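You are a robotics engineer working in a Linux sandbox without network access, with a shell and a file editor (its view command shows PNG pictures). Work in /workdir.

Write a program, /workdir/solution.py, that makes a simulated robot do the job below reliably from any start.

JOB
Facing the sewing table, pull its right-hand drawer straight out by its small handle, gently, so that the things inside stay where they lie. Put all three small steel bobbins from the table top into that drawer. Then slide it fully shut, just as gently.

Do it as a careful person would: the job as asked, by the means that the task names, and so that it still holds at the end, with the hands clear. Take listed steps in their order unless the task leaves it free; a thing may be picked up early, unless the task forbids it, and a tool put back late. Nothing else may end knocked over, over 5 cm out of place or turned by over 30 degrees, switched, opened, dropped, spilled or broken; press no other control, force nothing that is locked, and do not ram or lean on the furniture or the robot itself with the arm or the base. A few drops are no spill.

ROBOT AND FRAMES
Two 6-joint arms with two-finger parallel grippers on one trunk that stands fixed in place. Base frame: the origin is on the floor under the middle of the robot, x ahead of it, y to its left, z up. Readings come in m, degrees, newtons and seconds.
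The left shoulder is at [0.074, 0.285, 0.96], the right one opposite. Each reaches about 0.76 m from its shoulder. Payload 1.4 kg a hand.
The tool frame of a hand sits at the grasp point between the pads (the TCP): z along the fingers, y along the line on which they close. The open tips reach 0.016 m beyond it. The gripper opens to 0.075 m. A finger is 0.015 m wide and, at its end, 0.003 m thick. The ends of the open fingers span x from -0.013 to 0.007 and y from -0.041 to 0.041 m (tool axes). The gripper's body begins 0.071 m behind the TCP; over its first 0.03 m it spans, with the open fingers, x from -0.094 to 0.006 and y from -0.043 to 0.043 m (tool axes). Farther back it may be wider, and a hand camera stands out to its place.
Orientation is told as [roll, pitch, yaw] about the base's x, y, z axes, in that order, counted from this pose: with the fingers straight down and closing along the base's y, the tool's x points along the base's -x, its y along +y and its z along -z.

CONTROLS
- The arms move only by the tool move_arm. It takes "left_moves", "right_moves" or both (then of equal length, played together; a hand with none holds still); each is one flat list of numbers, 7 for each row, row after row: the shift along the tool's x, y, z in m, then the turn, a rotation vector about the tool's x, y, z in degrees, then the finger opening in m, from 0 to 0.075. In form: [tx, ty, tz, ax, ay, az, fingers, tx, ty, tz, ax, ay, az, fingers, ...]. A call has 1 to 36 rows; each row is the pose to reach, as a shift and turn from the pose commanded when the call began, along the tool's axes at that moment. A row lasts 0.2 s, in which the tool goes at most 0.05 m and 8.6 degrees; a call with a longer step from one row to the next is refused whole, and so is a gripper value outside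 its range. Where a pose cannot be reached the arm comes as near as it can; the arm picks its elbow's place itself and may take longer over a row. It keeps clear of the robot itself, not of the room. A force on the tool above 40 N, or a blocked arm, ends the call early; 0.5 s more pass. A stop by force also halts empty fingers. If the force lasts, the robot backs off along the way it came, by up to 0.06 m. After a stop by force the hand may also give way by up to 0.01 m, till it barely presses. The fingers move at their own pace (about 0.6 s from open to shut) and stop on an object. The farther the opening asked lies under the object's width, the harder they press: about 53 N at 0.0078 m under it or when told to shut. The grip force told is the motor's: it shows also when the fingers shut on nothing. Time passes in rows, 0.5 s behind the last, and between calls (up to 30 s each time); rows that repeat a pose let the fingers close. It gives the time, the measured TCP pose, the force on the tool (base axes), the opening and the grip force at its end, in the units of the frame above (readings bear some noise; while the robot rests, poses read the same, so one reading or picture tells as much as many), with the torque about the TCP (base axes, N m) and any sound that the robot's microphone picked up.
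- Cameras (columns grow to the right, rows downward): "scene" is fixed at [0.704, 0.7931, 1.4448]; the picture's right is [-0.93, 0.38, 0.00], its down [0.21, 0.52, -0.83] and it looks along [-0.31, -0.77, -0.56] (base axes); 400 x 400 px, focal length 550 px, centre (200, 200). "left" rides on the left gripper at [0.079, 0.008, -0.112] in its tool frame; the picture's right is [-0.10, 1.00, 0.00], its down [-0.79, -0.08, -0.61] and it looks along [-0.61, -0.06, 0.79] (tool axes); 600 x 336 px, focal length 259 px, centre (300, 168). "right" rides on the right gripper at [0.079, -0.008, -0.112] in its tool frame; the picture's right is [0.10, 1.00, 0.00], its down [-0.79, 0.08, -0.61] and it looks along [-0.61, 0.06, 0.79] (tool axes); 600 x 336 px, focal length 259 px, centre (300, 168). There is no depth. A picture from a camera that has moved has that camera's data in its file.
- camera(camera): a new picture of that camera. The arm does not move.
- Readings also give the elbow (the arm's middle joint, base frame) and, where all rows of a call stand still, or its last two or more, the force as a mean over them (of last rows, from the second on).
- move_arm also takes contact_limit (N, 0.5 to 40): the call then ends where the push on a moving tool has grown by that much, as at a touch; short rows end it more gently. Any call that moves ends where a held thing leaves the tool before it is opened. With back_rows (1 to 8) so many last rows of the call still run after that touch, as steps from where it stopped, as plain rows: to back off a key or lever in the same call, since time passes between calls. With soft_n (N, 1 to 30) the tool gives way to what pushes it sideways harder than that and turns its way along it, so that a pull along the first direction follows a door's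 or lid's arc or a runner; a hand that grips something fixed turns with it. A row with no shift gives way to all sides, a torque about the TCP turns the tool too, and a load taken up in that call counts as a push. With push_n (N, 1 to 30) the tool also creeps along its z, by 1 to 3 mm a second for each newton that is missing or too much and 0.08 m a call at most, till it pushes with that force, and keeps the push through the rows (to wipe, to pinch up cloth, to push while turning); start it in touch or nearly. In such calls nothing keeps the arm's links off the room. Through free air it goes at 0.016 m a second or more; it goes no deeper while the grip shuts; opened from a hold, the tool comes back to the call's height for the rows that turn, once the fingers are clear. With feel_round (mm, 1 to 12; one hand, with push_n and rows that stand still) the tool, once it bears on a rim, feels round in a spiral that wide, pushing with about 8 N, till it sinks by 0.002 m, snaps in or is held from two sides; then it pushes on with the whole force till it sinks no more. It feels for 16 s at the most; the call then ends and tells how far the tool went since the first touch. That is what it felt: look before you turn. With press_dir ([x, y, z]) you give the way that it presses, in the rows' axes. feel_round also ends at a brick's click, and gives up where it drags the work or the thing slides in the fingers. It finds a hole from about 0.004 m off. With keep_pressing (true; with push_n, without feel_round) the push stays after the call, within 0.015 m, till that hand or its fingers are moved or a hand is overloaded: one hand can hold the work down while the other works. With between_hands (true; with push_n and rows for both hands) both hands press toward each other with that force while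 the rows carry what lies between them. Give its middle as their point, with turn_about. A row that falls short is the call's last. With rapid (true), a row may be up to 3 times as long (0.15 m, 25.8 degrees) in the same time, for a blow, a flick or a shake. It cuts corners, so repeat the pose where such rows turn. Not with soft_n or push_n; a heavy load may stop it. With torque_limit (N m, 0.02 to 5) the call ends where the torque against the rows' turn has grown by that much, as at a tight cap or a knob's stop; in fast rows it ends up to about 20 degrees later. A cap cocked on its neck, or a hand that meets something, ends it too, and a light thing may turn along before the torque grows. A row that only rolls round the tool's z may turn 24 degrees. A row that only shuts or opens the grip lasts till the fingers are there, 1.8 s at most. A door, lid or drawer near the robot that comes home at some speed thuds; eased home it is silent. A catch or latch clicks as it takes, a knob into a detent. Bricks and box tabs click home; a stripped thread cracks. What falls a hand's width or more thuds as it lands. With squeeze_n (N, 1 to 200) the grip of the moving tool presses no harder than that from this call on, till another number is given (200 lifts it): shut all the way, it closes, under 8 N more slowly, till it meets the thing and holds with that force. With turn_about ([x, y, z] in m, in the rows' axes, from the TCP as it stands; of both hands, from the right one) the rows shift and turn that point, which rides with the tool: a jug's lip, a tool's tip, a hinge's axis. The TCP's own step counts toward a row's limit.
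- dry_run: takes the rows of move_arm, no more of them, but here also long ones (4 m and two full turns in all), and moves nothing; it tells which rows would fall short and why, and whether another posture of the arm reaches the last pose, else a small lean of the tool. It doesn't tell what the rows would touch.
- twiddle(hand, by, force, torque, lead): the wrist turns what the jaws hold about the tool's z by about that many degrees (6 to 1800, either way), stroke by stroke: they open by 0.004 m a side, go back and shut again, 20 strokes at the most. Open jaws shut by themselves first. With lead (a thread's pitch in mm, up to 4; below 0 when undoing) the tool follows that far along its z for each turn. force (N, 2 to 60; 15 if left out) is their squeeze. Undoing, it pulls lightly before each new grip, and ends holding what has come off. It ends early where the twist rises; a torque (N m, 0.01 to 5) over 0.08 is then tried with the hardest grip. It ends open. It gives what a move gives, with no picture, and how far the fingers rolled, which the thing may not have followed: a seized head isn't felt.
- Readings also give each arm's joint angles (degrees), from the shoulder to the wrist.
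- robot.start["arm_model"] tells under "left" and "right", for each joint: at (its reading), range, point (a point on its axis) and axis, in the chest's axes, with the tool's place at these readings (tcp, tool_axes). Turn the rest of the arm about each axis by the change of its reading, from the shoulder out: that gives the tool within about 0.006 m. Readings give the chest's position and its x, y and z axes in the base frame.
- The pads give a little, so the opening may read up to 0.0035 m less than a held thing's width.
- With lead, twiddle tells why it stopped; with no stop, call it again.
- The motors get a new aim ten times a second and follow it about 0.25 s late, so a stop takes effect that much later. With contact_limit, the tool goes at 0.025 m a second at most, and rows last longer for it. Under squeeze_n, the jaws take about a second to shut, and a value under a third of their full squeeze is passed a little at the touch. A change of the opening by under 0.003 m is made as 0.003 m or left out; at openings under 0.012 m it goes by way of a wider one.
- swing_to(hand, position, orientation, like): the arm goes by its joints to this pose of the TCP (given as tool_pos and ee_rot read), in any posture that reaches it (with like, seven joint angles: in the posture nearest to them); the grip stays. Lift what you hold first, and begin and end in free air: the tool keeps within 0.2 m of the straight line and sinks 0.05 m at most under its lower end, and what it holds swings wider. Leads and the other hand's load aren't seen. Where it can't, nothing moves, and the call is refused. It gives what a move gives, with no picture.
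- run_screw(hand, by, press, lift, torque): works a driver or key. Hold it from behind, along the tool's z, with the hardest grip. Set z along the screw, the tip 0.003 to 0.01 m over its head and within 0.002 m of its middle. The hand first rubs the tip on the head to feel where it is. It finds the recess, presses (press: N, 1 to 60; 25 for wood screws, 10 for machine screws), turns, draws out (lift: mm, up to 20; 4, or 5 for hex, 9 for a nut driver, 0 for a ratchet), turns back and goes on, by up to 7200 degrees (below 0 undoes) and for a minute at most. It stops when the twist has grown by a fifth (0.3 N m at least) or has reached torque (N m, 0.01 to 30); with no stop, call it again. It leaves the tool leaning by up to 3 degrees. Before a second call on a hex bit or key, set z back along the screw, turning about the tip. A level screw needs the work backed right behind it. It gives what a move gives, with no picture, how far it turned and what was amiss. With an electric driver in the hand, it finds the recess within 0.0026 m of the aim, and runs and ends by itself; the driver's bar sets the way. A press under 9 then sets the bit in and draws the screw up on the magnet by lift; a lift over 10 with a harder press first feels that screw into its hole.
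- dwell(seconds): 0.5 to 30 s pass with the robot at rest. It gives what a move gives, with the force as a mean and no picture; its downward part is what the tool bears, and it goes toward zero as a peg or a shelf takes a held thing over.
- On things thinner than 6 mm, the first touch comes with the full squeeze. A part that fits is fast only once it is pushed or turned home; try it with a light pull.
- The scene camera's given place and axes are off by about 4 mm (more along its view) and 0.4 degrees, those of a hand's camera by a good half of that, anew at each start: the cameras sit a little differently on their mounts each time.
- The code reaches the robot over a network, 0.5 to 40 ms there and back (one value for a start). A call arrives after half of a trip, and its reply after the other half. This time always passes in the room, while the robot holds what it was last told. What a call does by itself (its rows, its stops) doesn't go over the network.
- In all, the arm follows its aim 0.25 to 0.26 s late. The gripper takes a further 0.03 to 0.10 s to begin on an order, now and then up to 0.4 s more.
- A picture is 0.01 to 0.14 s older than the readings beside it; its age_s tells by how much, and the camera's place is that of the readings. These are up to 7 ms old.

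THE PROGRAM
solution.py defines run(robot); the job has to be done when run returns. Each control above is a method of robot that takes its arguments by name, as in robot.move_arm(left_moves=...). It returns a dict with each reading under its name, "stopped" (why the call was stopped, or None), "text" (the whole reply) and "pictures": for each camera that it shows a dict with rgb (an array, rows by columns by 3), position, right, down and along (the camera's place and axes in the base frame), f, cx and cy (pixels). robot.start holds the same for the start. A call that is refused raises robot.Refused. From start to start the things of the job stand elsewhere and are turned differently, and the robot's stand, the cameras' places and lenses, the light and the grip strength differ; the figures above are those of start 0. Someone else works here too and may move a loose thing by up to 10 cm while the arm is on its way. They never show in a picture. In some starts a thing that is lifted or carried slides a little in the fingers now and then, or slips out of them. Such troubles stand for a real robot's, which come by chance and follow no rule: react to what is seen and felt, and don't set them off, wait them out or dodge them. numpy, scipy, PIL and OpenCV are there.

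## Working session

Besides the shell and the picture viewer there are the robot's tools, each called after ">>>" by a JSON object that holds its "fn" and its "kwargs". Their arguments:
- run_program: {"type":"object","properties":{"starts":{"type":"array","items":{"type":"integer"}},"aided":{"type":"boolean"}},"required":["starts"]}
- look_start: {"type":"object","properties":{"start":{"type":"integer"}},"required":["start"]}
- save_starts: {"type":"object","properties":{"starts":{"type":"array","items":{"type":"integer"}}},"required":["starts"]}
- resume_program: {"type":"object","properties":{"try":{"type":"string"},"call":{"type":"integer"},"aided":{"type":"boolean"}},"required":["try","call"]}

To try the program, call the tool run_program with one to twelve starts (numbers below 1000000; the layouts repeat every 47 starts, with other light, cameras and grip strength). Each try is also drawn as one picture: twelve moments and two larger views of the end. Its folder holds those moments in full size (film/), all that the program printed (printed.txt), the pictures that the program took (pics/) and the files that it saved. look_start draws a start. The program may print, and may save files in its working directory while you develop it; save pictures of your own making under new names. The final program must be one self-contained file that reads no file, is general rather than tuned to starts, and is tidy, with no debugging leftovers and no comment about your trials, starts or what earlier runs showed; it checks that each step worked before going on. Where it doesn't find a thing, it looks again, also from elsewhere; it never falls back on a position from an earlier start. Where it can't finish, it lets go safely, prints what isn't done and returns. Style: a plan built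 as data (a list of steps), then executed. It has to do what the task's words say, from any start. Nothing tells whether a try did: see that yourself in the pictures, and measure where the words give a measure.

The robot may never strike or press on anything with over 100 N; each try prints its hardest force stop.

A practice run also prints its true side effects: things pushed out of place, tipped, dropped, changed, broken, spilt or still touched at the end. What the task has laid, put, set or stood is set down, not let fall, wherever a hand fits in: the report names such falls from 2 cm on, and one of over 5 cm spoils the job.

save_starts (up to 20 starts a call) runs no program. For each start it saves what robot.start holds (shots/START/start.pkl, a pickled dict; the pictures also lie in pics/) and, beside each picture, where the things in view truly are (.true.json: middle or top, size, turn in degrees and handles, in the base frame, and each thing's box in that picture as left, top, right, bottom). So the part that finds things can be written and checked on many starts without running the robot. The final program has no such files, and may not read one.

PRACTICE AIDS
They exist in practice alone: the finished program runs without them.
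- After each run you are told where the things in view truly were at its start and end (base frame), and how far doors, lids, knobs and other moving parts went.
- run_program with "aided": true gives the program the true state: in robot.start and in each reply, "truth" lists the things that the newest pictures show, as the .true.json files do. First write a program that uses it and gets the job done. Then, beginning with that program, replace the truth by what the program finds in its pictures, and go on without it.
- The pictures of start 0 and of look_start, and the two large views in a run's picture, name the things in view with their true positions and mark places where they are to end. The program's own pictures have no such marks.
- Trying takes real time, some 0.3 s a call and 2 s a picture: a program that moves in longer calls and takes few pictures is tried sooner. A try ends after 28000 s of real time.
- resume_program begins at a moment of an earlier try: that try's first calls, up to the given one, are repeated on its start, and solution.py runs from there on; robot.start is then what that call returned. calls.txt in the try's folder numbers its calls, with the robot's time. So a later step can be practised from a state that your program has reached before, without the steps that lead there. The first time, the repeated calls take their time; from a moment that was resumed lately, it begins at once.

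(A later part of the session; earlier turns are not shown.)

View /workdir/dev/hands.jpg

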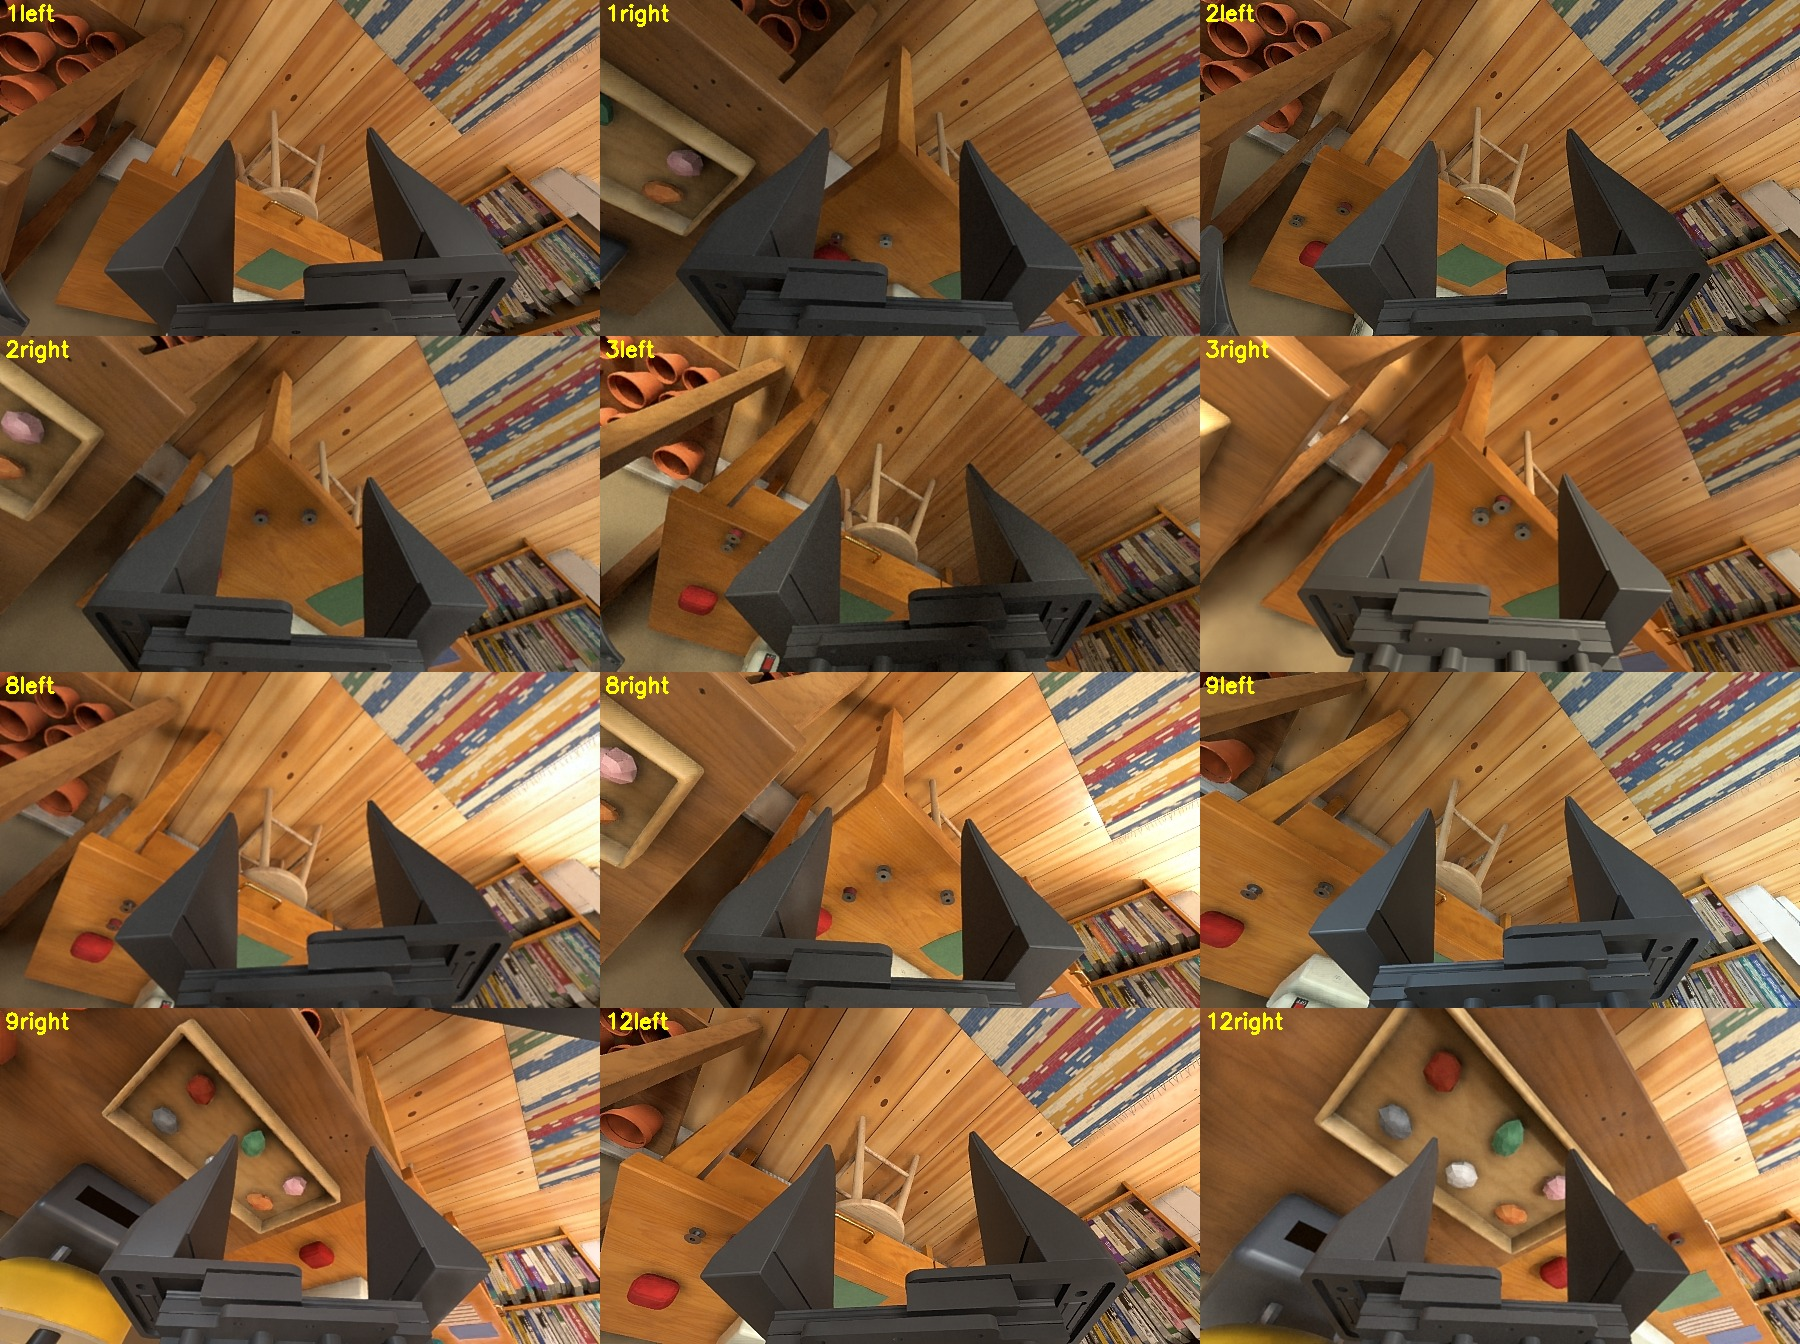

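```bash
cd /workdir; cat > dev/camerr.py <<'E'
import json,pickle,numpy as np
def proj(p,X):
    d=np.array(X)-p['position']; z=d@p['along']
    return np.array([p['cx']+p['f']*(d@p['right'])/z,p['cy']+p['f']*(d@p['down'])/z])
for s in range(0,47,2):
    d=pickle.load(open(f'shots/{s}/start.pkl','rb'))
    out=f'{s:2d} '
    for c in ['scene','left','right']:
        p=d['pictures'][c]; e=[]
        for t in json.load(open(f'shots/{s}/pics/000_{c}.true.json'))['things']:
            if t['name']=='bobbin':
                b=t['box']; e.append(np.array([(b[0]+b[2])/2,(b[1]+b[3])/2])-proj(p,t['centre']))
        out+=f' {c}: '+' '.join(f'({a[0]:.0f},{a[1]:.0f})' for a in e)
    print(out)
import cv2
ims=[]
for s,box in [(1,(150,0,370,140)),(12,(50,0,270,140)),(14,(160,50,380,190)),(22,(40,90,260,230))]:
    d=pickle.load(open(f'shots/{s}/start.pkl','rb')); p=d['pictures']['scene']
    im=cv2.resize(p['rgb'][box[1]:box[3],box[0]:box[2],::-1],None,fx=4,fy=4,interpolation=cv2.INTER_CUBIC)
    im=(255*(im/255.)**0.6).astype(np.uint8)
    for c in ['left','right']:
        for X,col in [(d['pictures'][c]['position'],(0,0,255)),(d[c+'_tool_pos'],(0,255,0))]:
            q=(proj(p,X)-box[:2])*4
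            cv2.circle(im,(int(q[0]),int(q[1])),4,col,-1)
    ims.append(im)
cv2.imwrite('dev/a.jpg',np.vstack([np.hstack(ims[:2]),np.hstack(ims[2:])]))
E
python3 dev/camerr.py
```

```text
Traceback (most recent call last):
  File "/workdir/dev/camerr.py", line 12, in <module>
    b=t['box']; e.append(np.array([(b[0]+b[2])/2,(b[1]+b[3])/2])-proj(p,t['centre']))
      ~^^^^^^^
KeyError: 'box'
```

View /workdir/dev/a.jpg

```text
The path /workdir/dev/a.jpg does not exist. Please provide a valid path.
```

```bash
cd /workdir; sed -i "s/if t\['name'\]=='bobbin':/if t['name']=='bobbin' and 'box' in t:/" dev/camerr.py; python3 dev/camerr.py; cat shots/2/pics/000_left.true.json
```

```text
 0  scene: (5,6) (4,6) (4,7) left: (29,-13) right: (7,-7) (6,-7)
 2  scene: (2,-1) (1,-1) (1,-1) left: (-7,-6) (-9,-6) right: (1,6) (-0,7)
 4  scene: (-2,1) (-2,2) (-1,2) left: (-24,15) (-27,15) right: (0,14) (-2,12) (1,12)
 6  scene: (-1,2) (-0,2) (0,3) left: (22,-19) right: (-4,1) (-2,-2) (1,-3)
 8  scene: (-1,-1) (-1,-1) (-2,-1) left: (-9,0) (-9,-0) right: (3,10) (3,11) (4,10)
10  scene: (3,-2) (2,-2) (2,-2) left: (-29,19) (-30,23) (-28,25) right: (4,0) (6,2)
12  scene: (-0,-1) (-1,-2) (-0,-1) left: (-17,7) right: (9,-10) (8,-9)
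14  scene: (1,-4) (0,-4) (-1,-4) left: (4,6) right: (12,-11)
16  scene: (-1,-0) (-1,-0) (-1,-0) left: (-11,-7) (-17,-8) right: (-6,-18) (-4,-21)
18  scene: (-0,2) (-1,2) (-0,2) left: (1,-1) right: (6,6) (6,6)
20  scene: (-2,-2) (-2,-2) (-2,-2) left: (-21,9) (-20,5) right: (-18,6)
22  scene: (0,-2) (0,-2) (0,-1) left: (-19,6) right: (6,-10) (4,-8)
24  scene: (1,-3) (1,-3) (0,-3) left: (11,-3) (10,-1) right: (1,6) (1,5) (1,4)
26  scene: (-2,1) (-2,0) (-2,0) left: (-18,20) right: (7,-5) (7,-5) (7,-5)
28  scene: (-1,0) (-1,1) (-2,1) left: (-18,-1) (-24,-6) right: (-5,-10) (-4,-10) (-5,-14)
30  scene: (2,2) (2,2) (2,2) left:  right: (6,4) (7,5)
32  scene: (-1,-0) (-2,0) (-2,-0) left: (0,-7) right: (-3,-6) (-2,-6)
34  scene: (3,2) (3,2) (3,1) left: (2,4) right: (-4,10)
36  scene: (-2,-6) (-1,-6) (-1,-6) left: (-23,12) right: (-3,-3) (-3,-2)
38  scene: (0,-3) (-0,-3) (1,-3) left: (14,5) (16,6) right: (-1,-3) (-7,-3) (-4,-4)
40  scene: (1,-3) (1,-3) (2,-3) left: (2,-10) (1,-7) right: (-0,0) (-2,0)
42  scene: (-2,2) (-3,2) (-3,2) left:  right: (0,23) (1,19) (-1,17)
44  scene: (1,-2) (1,-2) (1,-2) left: (6,-14) right: (2,-5) (2,-4)
46  scene: (1,-1) (1,-0) (0,-0) left: (-17,6) (-24,7) (-22,2) right: (-2,8) (0,6)
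{"time_s": 0.0, "things": [{"name": "sewing table right drawer", "centre": [0.787, -0.14, 0.651], "handles": [[0.64, 0.007, 0.67]], "moves": "slides", "axis": [-0.71, 0.71, 0.0], "now": 0.0, "shut_open": [0.0, 0.34], "box": [168, 145, 346, 259]}, {"name": "bobbin", "centre": [0.53, -0.168, 0.757], "size": [0.022, 0.022, 0.014], "yaw": 8.0, "tilt": 0, "foot_top_z": [0.75, 0.764]}, {"name": "bobbin", "centre": [0.537, -0.247, 0.757], "size": [0.022, 0.022, 0.014], "yaw": 62.0, "tilt": 0, "foot_top_z": [0.75, 0.764], "box": [136, 202, 152, 216]}, {"name": "bobbin", "centre": [0.566, -0.36, 0.757], "size": [0.022, 0.022, 0.014], "yaw": -121.0, "tilt": 0, "foot_top_z": [0.75, 0.764], "box": [88, 215, 105, 228]}, {"name": "rough stone", "centre": [0.364, -0.441, 0.865], "size": [0.03, 0.03, 0.02], "yaw": 116.0, "tilt": 0, "foot_top_z": [0.855, 0.875]}, {"name": "rough stone", "centre": [0.406, -0.486, 0.864], "size": [0.039, 0.028, 0.018], "yaw": -103.0, "tilt": 0, "foot_top_z": [0.855, 0.873]}, {"name": "stone tray", "centre": [0.332, -0.516, 0.862], "size": [0.24, 0.14, 0.025], "yaw": -135.0, "tilt": 0, "foot_top_z": [0.85, 0.875]}, {"name": "rough stone", "centre": [0.258, -0.548, 0.863], "size": [0.026, 0.029, 0.016], "yaw": 64.0, "tilt": 0, "foot_top_z": [0.855, 0.871]}, {"name": "pin cushion", "centre": [0.672, -0.361, 0.77], "corners": [[0.631, -0.358, 0.77], [0.669, -0.402, 0.77], [0.713, -0.364, 0.77], [0.675, -0.319, 0.77]], "top_z": 0.79, "box": [99, 241, 128, 268]}, {"name": "stone tumbler power switch", "centre": [0.488, -0.608, 0.887], "handles": [[0.486, -0.607, 0.887]], "moves": "slides", "axis": [0.0, 0.0, 1.0], "now": -0.0, "shut_open": [0.0, 0.012]}]}
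```

View /workdir/dev/a.jpg

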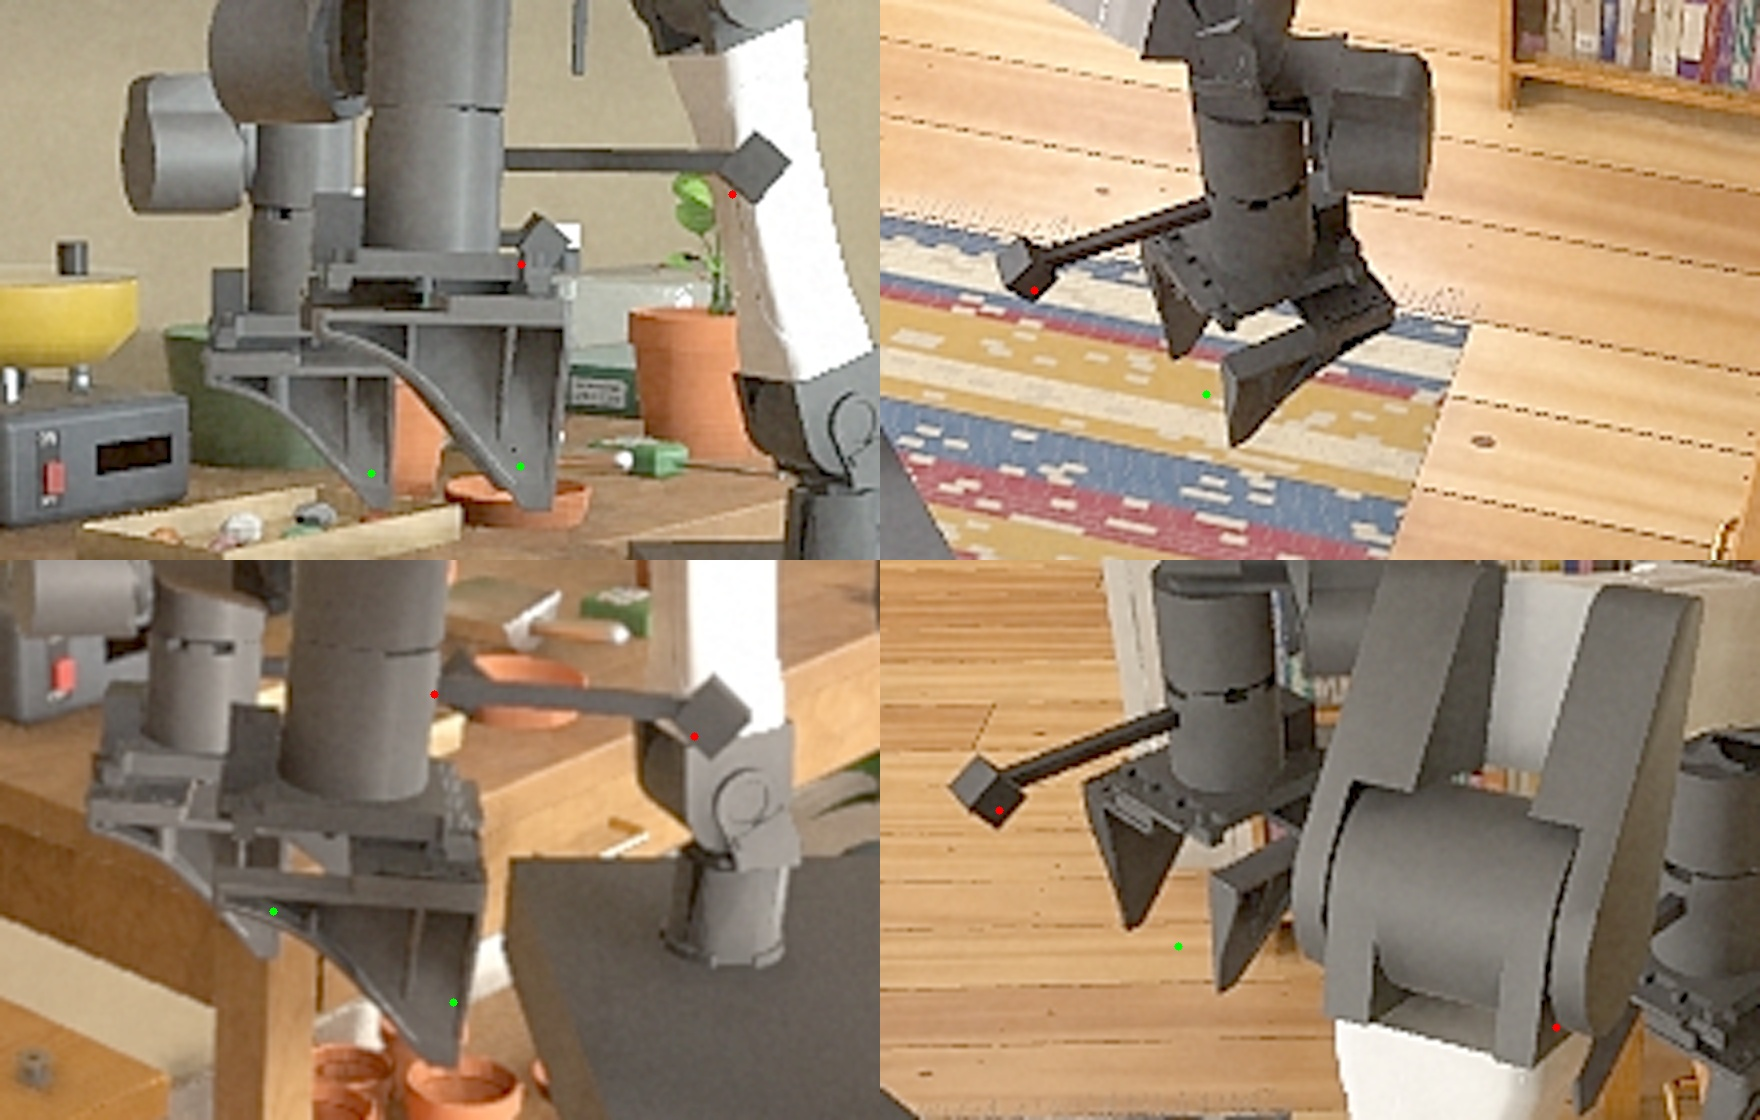

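```bash
cd /workdir; cat > dev/kin.py <<'E'
import numpy as np
from scipy.spatial.transform import Rotation as Rot
R0=np.diag([-1.,1.,-1.])
def unit(v): v=np.asarray(v,float); return v/np.linalg.norm(v,axis=-1,keepdims=True)
def rpy2R(r): return Rot.from_euler('xyz',r,degrees=True).as_matrix()@R0
def R2rpy(R): return Rot.from_matrix(R@R0).as_euler('xyz',degrees=True)
def aim(az,dip,roll=0):
    """tool axes: fingers point to azimuth az, dip below the horizontal, rolled about z"""
    return Rot.from_euler('z',az,degrees=True).as_matrix()@Rot.from_euler('y',dip-90,degrees=True).as_matrix()@R0@Rot.from_euler('z',roll,degrees=True).as_matrix()
class Arm:
    def __init__(s,start,side):
        m=start['arm_model'][side]; c=np.array(start['chest position'])
        idx=[0,1,3,4,5,6]; s.idx=idx
        s.at=np.array(m['at'])[idx]; s.rng=np.array(m['range'])[idx]
        s.pt=np.array(m['point'])[idx]+c; s.ax=unit(np.array(m['axis'])[idx])
        s.tcp=np.array(m['tcp'])+c; s.R=np.array(m['tool_axes']).T
        u,_,vt=np.linalg.svd(s.R); s.R=u@vt
    def fk(s,q,full=False):
        R=np.eye(3); t=np.zeros(3); pts=[];axs=[]
        for i in range(6):
            pts.append(R@s.pt[i]+t); axs.append(R@s.ax[i])
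            Ri=Rot.from_rotvec(s.ax[i]*np.radians(q[i]-s.at[i])).as_matrix()
            t=t+R@(s.pt[i]-Ri@s.pt[i]); R=R@Ri
        if full: return R@s.tcp+t,R@s.R,np.array(pts),np.array(axs)
        return R@s.tcp+t,R@s.R
    def ik(s,p,R,q0=None):
        q=np.array(s.at if q0 is None else q0,float)
        for it in range(100):
            p1,R1,pts,axs=s.fk(q,True)
            e=np.r_[p-p1,0.2*Rot.from_matrix(R@R1.T).as_rotvec()]
            if np.linalg.norm(e)<1e-5: break
            J=np.vstack([np.cross(axs,p1-pts).T,0.2*axs.T])
            dq=np.degrees(J.T@np.linalg.solve(J@J.T+1e-4*np.eye(6),e))
            q=np.clip(q+dq*min(1,15/np.abs(dq).max()),s.rng[:,0],s.rng[:,1])
        return q,np.linalg.norm(e)
if __name__=='__main__':
    import pickle
    np.set_printoptions(precision=4,suppress=True)
    for st in [0,1,9]:
        d=pickle.load(open(f'/workdir/shots/{st}/start.pkl','rb'))
        for side in ['left','right']:
            a=Arm(d,side); p,R,pts,axs=a.fk([0,0,90,90,90,0],True)
            print(side,p,R2rpy(R)); print(np.c_[pts,axs])
            print(np.abs(a.R-rpy2R(d[side+'_ee_rot'])).max())
E
python3 dev/kin.py | head -40
```

```text
left [0.2808 0.3    1.0437] [-0.0062 -0.0004  0.0002]
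[[ 0.0599  0.2999  0.9191  0.      0.     -1.    ]
 [ 0.0799  0.2998  0.96   -0.      1.      0.    ]
 [ 0.0799  0.2999  1.224  -0.      1.      0.    ]
 [ 0.3249  0.2999  1.284  -0.      1.     -0.    ]
 [ 0.3644  0.2999  1.21    1.      0.0001 -0.0001]
 [ 0.3249  0.3     1.1747  0.      0.0001  1.    ]]
0.00032274583388573747
right [ 0.2809 -0.3001  1.0437] [ 0.0004  0.0066 -0.0034]
[[ 0.0599 -0.3001  0.9191  0.      0.      1.    ]
 [ 0.0799 -0.3     0.96   -0.      1.      0.    ]
 [ 0.0799 -0.3001  1.224  -0.      1.     -0.    ]
 [ 0.3249 -0.3     1.284  -0.      1.     -0.    ]
 [ 0.3644 -0.3001  1.21   -1.     -0.      0.0001]
 [ 0.3249 -0.3001  1.1747 -0.0001  0.     -1.    ]]
0.0007557869598590994
left [0.2809 0.3001 1.0439] [ 0.0034 -0.0059 -0.0002]
[[ 0.0599  0.3001  0.9193  0.      0.     -1.    ]
 [ 0.0799  0.3001  0.9602  0.      1.      0.    ]
 [ 0.0799  0.3001  1.2242  0.      1.     -0.    ]
 [ 0.3249  0.3001  1.2842  0.      1.     -0.    ]
 [ 0.3644  0.3     1.2102  1.     -0.      0.    ]
 [ 0.325   0.3001  1.1749 -0.0001 -0.      1.    ]]
0.0005760442259805938
right [ 0.2808 -0.2999  1.0439] [ 0.0026  0.0087 -0.0062]
[[ 0.0599 -0.2999  0.9193  0.      0.      1.    ]
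 [ 0.0799 -0.2998  0.9602  0.      1.      0.    ]
 [ 0.08   -0.2999  1.2242  0.      1.      0.    ]
 [ 0.3249 -0.2999  1.2842  0.      1.      0.    ]
 [ 0.3644 -0.2999  1.2102 -1.      0.      0.0001]
 [ 0.3249 -0.2999  1.1749 -0.0001  0.     -1.    ]]
0.0008382605586827716
left [0.2811 0.3    1.0436] [-0.0045  0.0091 -0.0023]
[[ 0.0601  0.3     0.919   0.      0.     -1.    ]
 [ 0.0801  0.3     0.9599 -0.      1.      0.    ]
 [ 0.0801  0.3     1.2239 -0.      1.      0.    ]
 [ 0.3252  0.3     1.2838 -0.      1.      0.    ]
 [ 0.3646  0.3     1.2099  1.      0.     -0.0002]
 [ 0.3251  0.3     1.1745  0.0002  0.0001  1.    ]]
0.0007276760247991766
```

```bash
cd /workdir; cat > dev/rec.py <<'E'
import pickle,os
class Rec:
    """wraps the robot, keeps every call and reply"""
    def __init__(s,robot):
        s.r=robot; s.start=robot.start; s.Refused=robot.Refused; s.log=[('start',{},robot.start)]
    def __getattr__(s,n):
        f=getattr(s.r,n)
        def g(**k):
            out=f(**k); s.log.append((n,k,out)); return out
        return g
    def save(s,name='log.pkl'):
        pickle.dump(s.log,open(name,'wb'))
E
cat > solution.py <<'E'
import sys,os,time; sys.path.insert(0,'/workdir/dev')
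import numpy as np
from kin import *
from rec import Rec
def run(robot):
    print(os.getcwd())
    r=Rec(robot)
    try:
        for side,p,o in [('right',(0.38,-0.22,1.02),(-10,65,0)),('right',(0.50,-0.25,0.98),(-10,55,0)),('right',(0.52,-0.25,0.86),(0,60,0)),
                         ('right',(0.40,-0.2,1.0),(20,60,0)),('right',(0.36,-0.28,1.05),(0,80,0)),
                         ('left',(0.40,0.15,0.90),(-45,50,0)),('left',(0.48,0.10,0.76),(-40,45,0)),('left',(0.54,0.04,0.72),(-40,35,0)),('left',(0.54,0.04,0.72),(-40,35,80)),('left',(0.40,0.15,0.95),(-45,60,0))]:
            R=aim(*o)
            try:
                out=r.swing_to(hand=side,position=list(p),orientation=list(map(float,R2rpy(R))))
            except robot.Refused as e:
                print('refused',e); continue
            print(side,p,R2rpy(R).round(1),'->',out[side+'_tool_pos'],out[side+'_ee_rot'],out[side+'_contact_force'],out['time'],out['stopped'],list(out['pictures']))
            out2=r.camera(camera=side)
        print(out['text']); print(out2['text']); print(out2.keys())
        out=r.move_arm(left_moves=[0,0,-0.01,0,0,0,0.04,0,0,-0.02,0,0,0,0.04]); print(out['text'],list(out['pictures']))
        out=r.dry_run(left_moves=[0,0,0.5,0,0,0,0.04]); print(out)
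        out=r.camera(camera='scene')
    finally:
        r.save()
E
```

```text
(no output)
```

>>> {"fn": "run_program", "kwargs": {"starts": [0], "aided": true}}

```text
start 0: the program ran to its end; ended at 11 s after 23 calls; force stops 0; side effects: none; picture: runs/005_start0/film.png
truly, at the start (base frame, m): sewing table right drawer middle [0.787, -0.211, 0.651], slid to 0.0 (shut 0.0, open 0.34); bobbin middle [0.595, -0.233, 0.757], turned -63.0 degrees; bobbin middle [0.604, -0.454, 0.757], turned -154.0 degrees; bobbin middle [0.539, -0.235, 0.757], turned -110.0 degrees; rough stone middle [0.364, -0.512, 0.865], turned 116.0 degrees; rough stone middle [0.406, -0.557, 0.864], turned -103.0 degrees; rough stone middle [0.31, -0.566, 0.863], turned 160.0 degrees; stone tray middle [0.332, -0.587, 0.862], turned -135.0 degrees; rough stone middle [0.353, -0.608, 0.864], turned 169.0 degrees
truly, at the end (base frame, m): sewing table right drawer middle [0.787, -0.211, 0.651], slid to 0.0 (shut 0.0, open 0.34); bobbin middle [0.595, -0.233, 0.757], turned -63.0 degrees; bobbin middle [0.604, -0.454, 0.757], turned -154.0 degrees; bobbin middle [0.539, -0.235, 0.757], turned -110.0 degrees; rough stone middle [0.364, -0.512, 0.865], turned 116.0 degrees; rough stone middle [0.406, -0.557, 0.864], turned -103.0 degrees; rough stone middle [0.31, -0.566, 0.863], turned 160.0 degrees; stone tray middle [0.332, -0.587, 0.862], turned -135.0 degrees; rough stone middle [0.353, -0.608, 0.864], turned 169.0 degrees; rough stone middle [0.258, -0.619, 0.863], turned 64.0 degrees; rough stone middle [0.3, -0.661, 0.863], turned -176.0 degrees; pin cushion middle [0.672, -0.431, 0.77]
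truly, parts that move: sewing table right drawer slides from 0 (shut) to 340 (open) mm: 0 at the start, 0 to 0 on the way, 0 at the end; sewing machine stitch dial turns from 0 (shut) to 180 (open) degrees: 0 at the start, 0 to 0 on the way, 0 at the end; sewing machine power switch slides from 0 (shut) to 12 (open) mm: -0 at the start, -0 to -0 on the way, -0 at the end; sewing machine hand wheel turns from 0 (shut) to 360 (open) degrees: -0 at the start, -0 to -0 on the way, -0 at the end; stone tumbler power switch slides from 0 (shut) to 12 (open) mm: -0 at the start, -0 to -0 on the way, -0 at the end; sewing machine winder switch slides from 0 (shut) to 12 (open) mm: 0 at the start, 0 to 0 on the way, 0 at the end
.04, 0.01]
right_grip_width: 0.075
right_gripper_force: 0.0
right_joint angles: [3.8, 8.8, 0.0, 78.1, 83.1, 90.6, 3.5]
right_elbow: [0.1198, -0.2961, 1.2211]
left joints allow a turn about the tool's z of: [100.0, -150.0]
chest position: [-0.0001, -0.0001, 0.96]
chest axes: [[1.0, 0.0, 0.0], [0.0, 1.0, 0.0], [0.0, 0.0, 1.0]] []
{'stopped': None, 'text': 'left hand would fall short: row 1 (row 1: the arm is stretched; short by 0.029 m and 0.0 degrees; no clear posture reaches the last pose from here; it does with the tool turned by [-21.0, -21.0, 0.0] degrees about the base axes)', 'left hand would fall short': 'row 1 (row 1: the arm is stretched; short by 0.029 m and 0.0 degrees; no clear posture reaches the last pose from here; it does with the tool turned by [-21.0, -21.0, 0.0] degrees about the base axes)', 'truth': [{'name': 'sewing table right drawer', 'centre': [0.787, -0.211, 0.651], 'handles': [[0.64, -0.064, 0.67]], 'moves': 'slides', 'axis': [-0.71, 0.71, 0.0], 'now': 0.0, 'shut_open': [0.0, 0.34]}, {'name': 'bobbin', 'centre': [0.595, -0.233,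 0.757], 'size': [0.022, 0.022, 0.014], 'yaw': -63.0, 'tilt': 0, 'foot_top_z': [0.75, 0.764]}, {'name': 'bobbin', 'centre': [0.604, -0.454, 0.757], 'size': [0.022, 0.022, 0.014], 'yaw': -154.0, 'tilt': 0, 'foot_top_z': [0.75, 0.764]}, {'name': 'bobbin', 'centre': [0.539, -0.235, 0.757], 'size': [0.022, 0.022, 0.014], 'yaw': -110.0, 'tilt': 0, 'foot_top_z': [0.75, 0.764]}, {'name': 'rough stone', 'centre': [0.364, -0.512, 0.865], 'size': [0.03, 0.03, 0.02], 'yaw': 116.0, 'tilt': 0, 'foot_top_z': [0.855, 0.875]}, {'name': 'rough stone', 'centre': [0.406, -0.557, 0.864], 'size': [0.039, 0.028, 0.018], 'yaw': -103.0, 'tilt': 0, 'foot_top_z': [0.855, 0.873]}, {'name': 'rough stone', 'centre': [0.31, -0.566, 0.863], 'size': [0.04, 0.025, 0.016], 'yaw': 160.0, 'tilt': 0, 'foot_top_z': [0.855, 0.871]}, {'name': 'stone tray', 'centre': [0.332, -0.587, 0.862], 'size': [0.24, 0.14, 0.025], 'yaw': -135.0, 'tilt': 0, 'foot_top_z': [0.85, 0.875]}, {'name': 'rough stone', 'centre': [0.353, -0.608, 0.864], 'size': [0.028, 0.031, 0.019], 'yaw': 169.0, 'tilt': 0, 'foot_top_z': [0.855, 0.874]}, {'name': 'rough stone', 'centre': [0.3, -0.661, 0.863], 'size': [0.031, 0.025, 0.017], 'yaw': -176.0, 'tilt': 0, 'foot_top_z': [0.855, 0.872]}, {'name': 'pin cushion', 'centre': [0.672, -0.431, 0.77], 'corners': [[0.631, -0.428, 0.77], [0.669, -0.472, 0.77], [0.713, -0.434, 0.77], [0.675, -0.39, 0.77]], 'top_z': 0.79}], 'pictures': {}}
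```

```bash
cd /workdir; ls runs/005_start0 runs/005_start0/pics; cat runs/005_start0/printed.txt | cut -c1-300 | head -90; cat runs/005_start0/calls.txt | cut -c1-200 | head -5
cat > dev/mont.py <<'E'
import sys,glob,cv2,numpy as np
# mont.py out cols scale files...
out,cols,sc=sys.argv[1],int(sys.argv[2]),float(sys.argv[3]); fs=sys.argv[4:]
ims=[]
for f in fs:
    im=cv2.imread(f); im=cv2.resize(im,None,fx=sc,fy=sc,interpolation=cv2.INTER_CUBIC if sc>1 else cv2.INTER_AREA)
    cv2.putText(im,'/'.join(f.split('/')[-3::2])[-34:],(3,14),0,0.45,(0,255,255),1); ims.append(im)
h=max(i.shape[0] for i in ims); w=max(i.shape[1] for i in ims)
ims=[np.pad(i,((0,h-i.shape[0]),(0,w-i.shape[1]),(0,0))) for i in ims]
while len(ims)%cols: ims.append(np.zeros((h,w,3),np.uint8))
cv2.imwrite(out,np.vstack([np.hstack(ims[i:i+cols]) for i in range(0,len(ims),cols)]),[1,92])
E
python3 dev/mont.py dev/a.jpg 3 1 $(ls runs/005_start0/pics/*.png | grep -v 000_ | grep -v scene)
```

```text
runs/005_start0:
calls.txt
film
film.png
log.pkl
pics
printed.txt
solution.py

runs/005_start0/pics:
000_left.json
000_left.png
000_right.json
000_right.png
000_scene.json
000_scene.png
002_right.json
002_right.png
004_right.json
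004_right.png
006_right.json
006_right.png
008_right.json
008_right.png
010_right.json
010_right.png
013_left.json
013_left.png
015_left.json
015_left.png
017_left.json
017_left.png
019_left.json
019_left.png
021_left.json
021_left.png
025_scene.json
025_scene.png
/workdir/runs/005_start0
right (0.38, -0.22, 1.02) [  0. -25. -10.] -> [0.3809, -0.2203, 1.02] [0.0, -24.9, -10.0] [0.2, -1.0, 0.0] 0.8 None []
right (0.5, -0.25, 0.98) [  0. -35. -10.] -> [0.4963, -0.2486, 0.979] [0.0, -34.2, -10.1] [-3.6, 0.5, -2.0] 1.7 None []
right (0.52, -0.25, 0.86) [  0. -30.   0.] -> [0.5194, -0.2486, 0.8599] [-0.3, -29.6, -0.1] [2.1, 0.4, 1.0] 2.6 None []
right (0.4, -0.2, 1.0) [  0. -30.  20.] -> [0.4038, -0.2003, 1.0035] [0.0, -31.3, 19.5] [0.2, -0.6, 1.4] 3.7 None []
right (0.36, -0.28, 1.05) [  0. -10.   0.] -> [0.3592, -0.2788, 1.05] [0.0, -10.0, 0.2] [-0.6, 0.4, -1.0] 4.7 None []
left (0.4, 0.15, 0.9) [ -0. -40. -45.] -> [0.4014, 0.1491, 0.899] [0.2, -39.9, -44.9] [3.0, -1.8, 0.5] 5.8 None []
left (0.48, 0.1, 0.76) [ -0. -45. -40.] -> [0.478, 0.102, 0.7607] [-0.1, -44.9, -40.0] [-1.3, 2.1, 2.1] 7.0 None []
left (0.54, 0.04, 0.72) [  0. -55. -40.] -> [0.5397, 0.0428, 0.7228] [0.3, -54.6, -40.4] [-6.1, 3.7, 4.4] 7.9 None []
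left (0.54, 0.04, 0.72) [  54.6   -8.2 -124.2] -> [0.5435, 0.0395, 0.7253] [55.0, -8.4, -124.2] [1.4, 0.0, 3.4] 9.1 None []
left (0.4, 0.15, 0.95) [  0. -30. -45.] -> [0.4003, 0.1493, 0.9478] [0.4, -29.9, -45.7] [1.9, -1.2, 0.0] 10.4 None []
time: 10.4
left_tool_pos: [0.4003, 0.1493, 0.9478]
left_ee_rot: [0.4, -29.9, -45.7]
left_contact_force: [1.9, -1.2, 0.0]
left_ft_torque: [0.03, -0.15, -0.01]
left_grip_width: 0.075
left_gripper_force: 0.0
left_joint angles: [21.2, 5.9, 0.0, 107.7, 38.5, 78.4, -21.5]
left_elbow: [0.1042, 0.2829, 1.223]
right_tool_pos: [0.3593, -0.2788, 1.0501]
right_ee_rot: [0.0, -10.1, 0.3]
right_contact_force: [-2.4, 0.2, -2.4]
right_ft_torque: [-0.01, -0.05, -0.01]
right_grip_width: 0.075
right_gripper_force: 0.0
right_joint angles: [3.8, 8.8, 0.0, 78.1, 83.1, 90.6, 3.5]
right_elbow: [0.1198, -0.2961, 1.2211]
chest position: [-0.0002, -0.0001, 0.96]
chest axes: [[1.0, 0.0001, 0.0], [-0.0001, 1.0, 0.0], [0.0, 0.0, 1.0]]
taken
dict_keys(['stopped', 'text', 'taken', 'truth', 'pictures'])
time: 11.4
left_tool_pos: [0.3917, 0.157, 0.9613]
left_ee_rot: [-0.2, -29.4, -44.8]
left_contact_force: [-0.5, -1.1, -2.6]
left_ft_torque: [0.05, -0.05, 0.04]
left_grip_width: 0.04
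left_gripper_force: 0.1
left_joint angles: [20.4, 3.8, 0.0, 106.7, 42.4, 78.1, -21.6]
left_elbow: [0.0949, 0.2868, 1.223]
right_tool_pos: [0.3593, -0.2789, 1.0501]
right_ee_rot: [0.0, -10.1, 0.2]
right_contact_force: [-1.9, -0.2, -1.6]
right_ft_torque: [0.02, -0.04, 0.01]
right_grip_width: 0.075
right_gripper_force: 0.0
right_joint angles: [3.8, 8.8, 0.0, 78.1, 83.1, 90.6, 3.5]
right_elbow: [0.1198, -0.2961, 1.2211]
left joints allow a turn about the tool's z of: [100.0, -150.0]
chest position: [-0.0001, -0.0001, 0.96]
chest axes: [[1.0, 0.0, 0.0], [0.0, 1.0, 0.0], [0.0, 0.0, 1.0]] []
{'stopped': None, 'text': 'left hand would fall short: row 1 (row 1: the arm is stretched; short by 0.029 m and 0.0 degrees; no clear posture reaches the last pose from here; it does with the tool turned by [-21.0, -21.0, 0.0] degrees about the base axes)', 'left hand would fall short': 'row 1 (row 
1 0.8 s swing_to
2 0.8 s camera
3 1.7 s swing_to
4 1.7 s camera
5 2.6 s swing_to
```

View /workdir/dev/a.jpg

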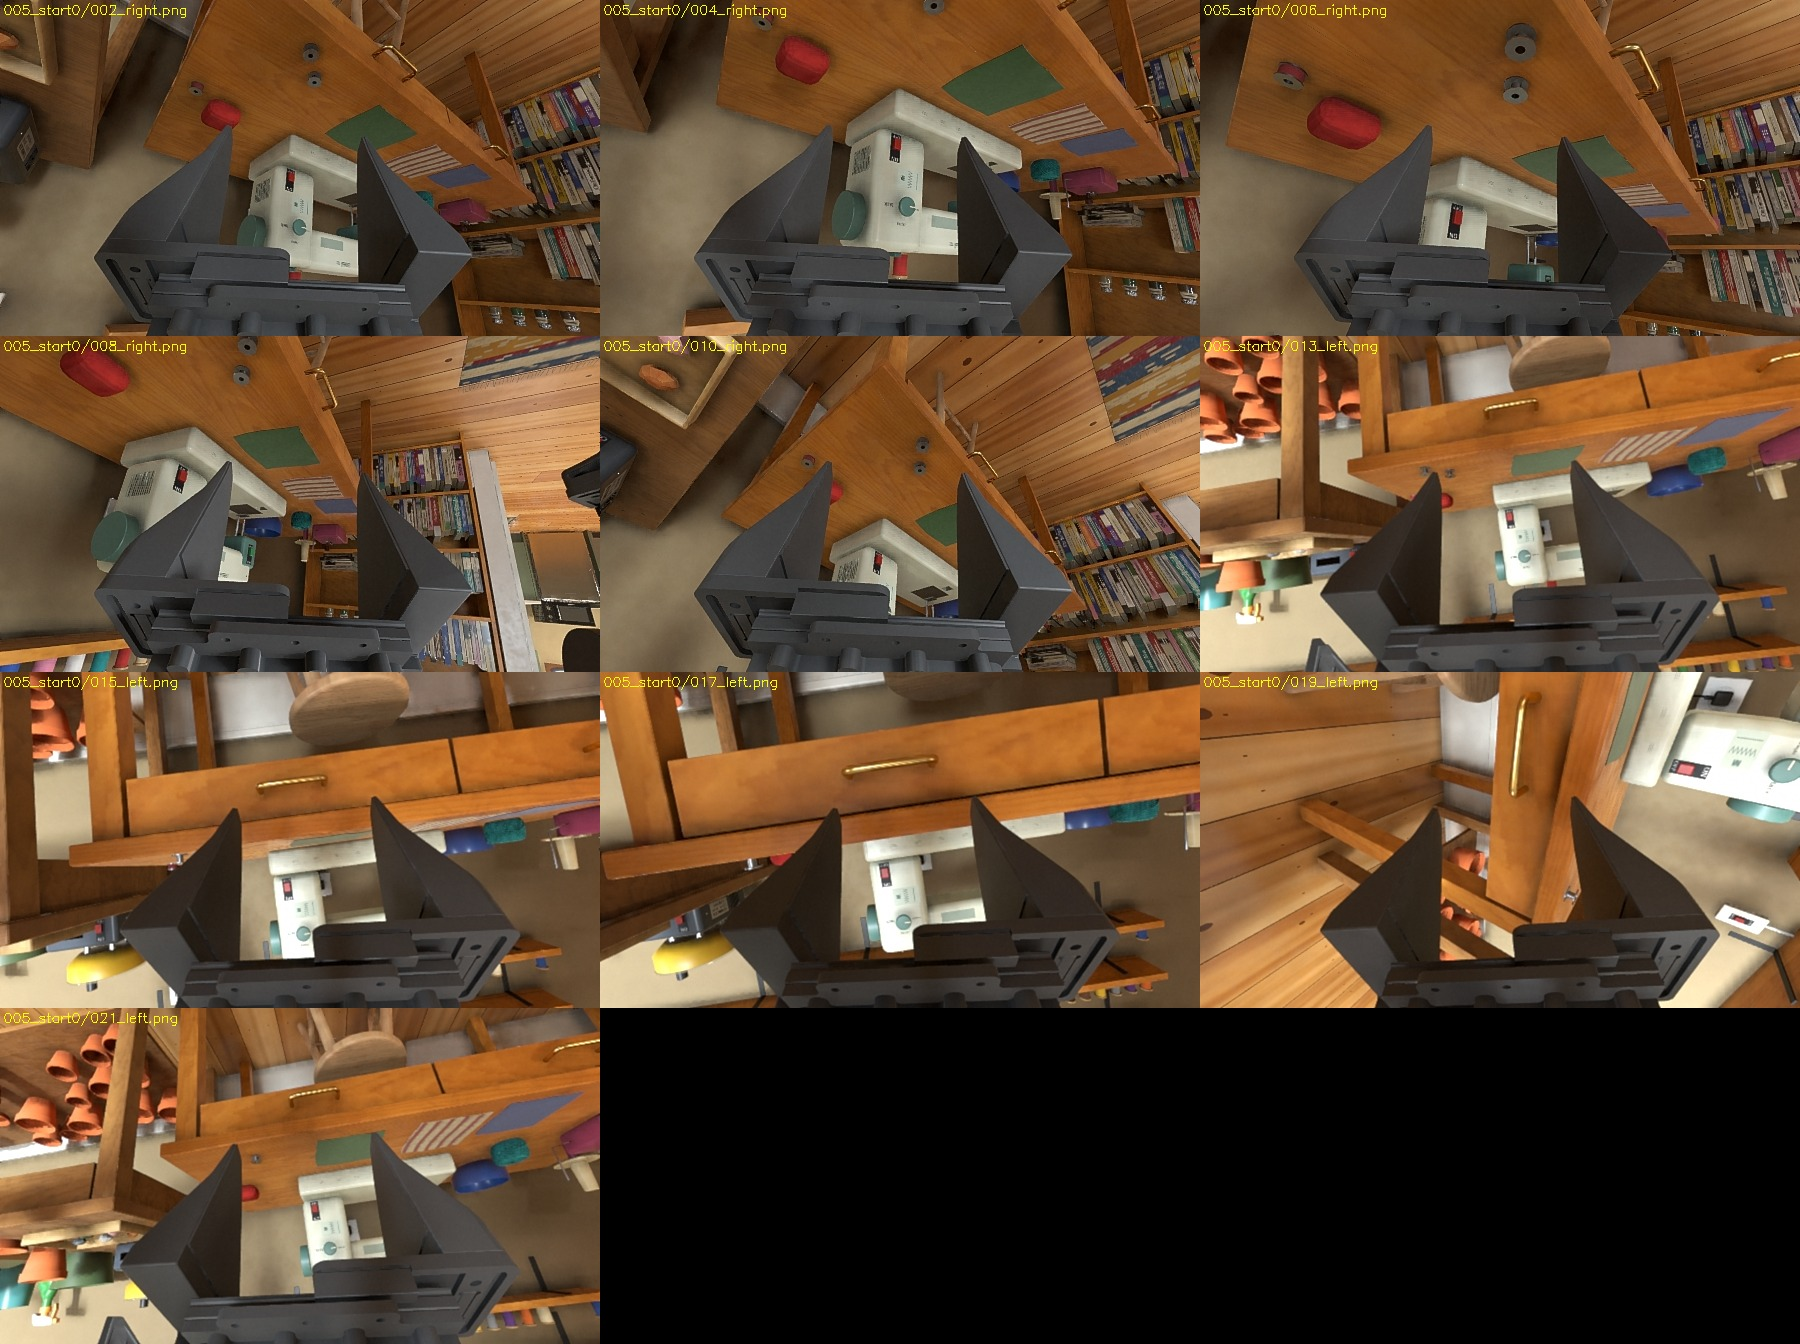

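```bash
cd /workdir; cat > dev/zoom.py <<'E'
import sys,cv2,numpy as np
# zoom.py out scale file x0 y0 x1 y1 [file x0 ...]  with pixel ticks
out,sc=sys.argv[1],int(sys.argv[2]); a=sys.argv[3:]; ims=[]
for i in range(0,len(a),5):
    x0,y0,x1,y1=map(int,a[i+1:i+5]); im=cv2.imread(a[i])[y0:y1,x0:x1]
    im=cv2.resize(im,None,fx=sc,fy=sc,interpolation=cv2.INTER_CUBIC)
    st=20 if sc<6 else 10
    for x in range((x0//st+1)*st,x1,st): cv2.line(im,((x-x0)*sc,0),((x-x0)*sc,8),(0,255,0),1); cv2.putText(im,str(x),((x-x0)*sc-12,20),0,0.4,(0,255,0),1)
    for y in range((y0//st+1)*st,y1,st): cv2.line(im,(0,(y-y0)*sc),(8,(y-y0)*sc),(0,255,0),1); cv2.putText(im,str(y),(10,(y-y0)*sc+4),0,0.4,(0,255,0),1)
    ims.append(im)
w=max(i.shape[1] for i in ims)
cv2.imwrite(out,np.vstack([np.pad(i,((0,2),(0,w-i.shape[1]),(0,0))) for i in ims]),[1,93])
E
P=runs/005_start0/pics; python3 dev/zoom.py dev/a.jpg 3 $P/017_left.png 0 0 600 220 $P/006_right.png 0 0 600 220
```

```text
(no output)
```

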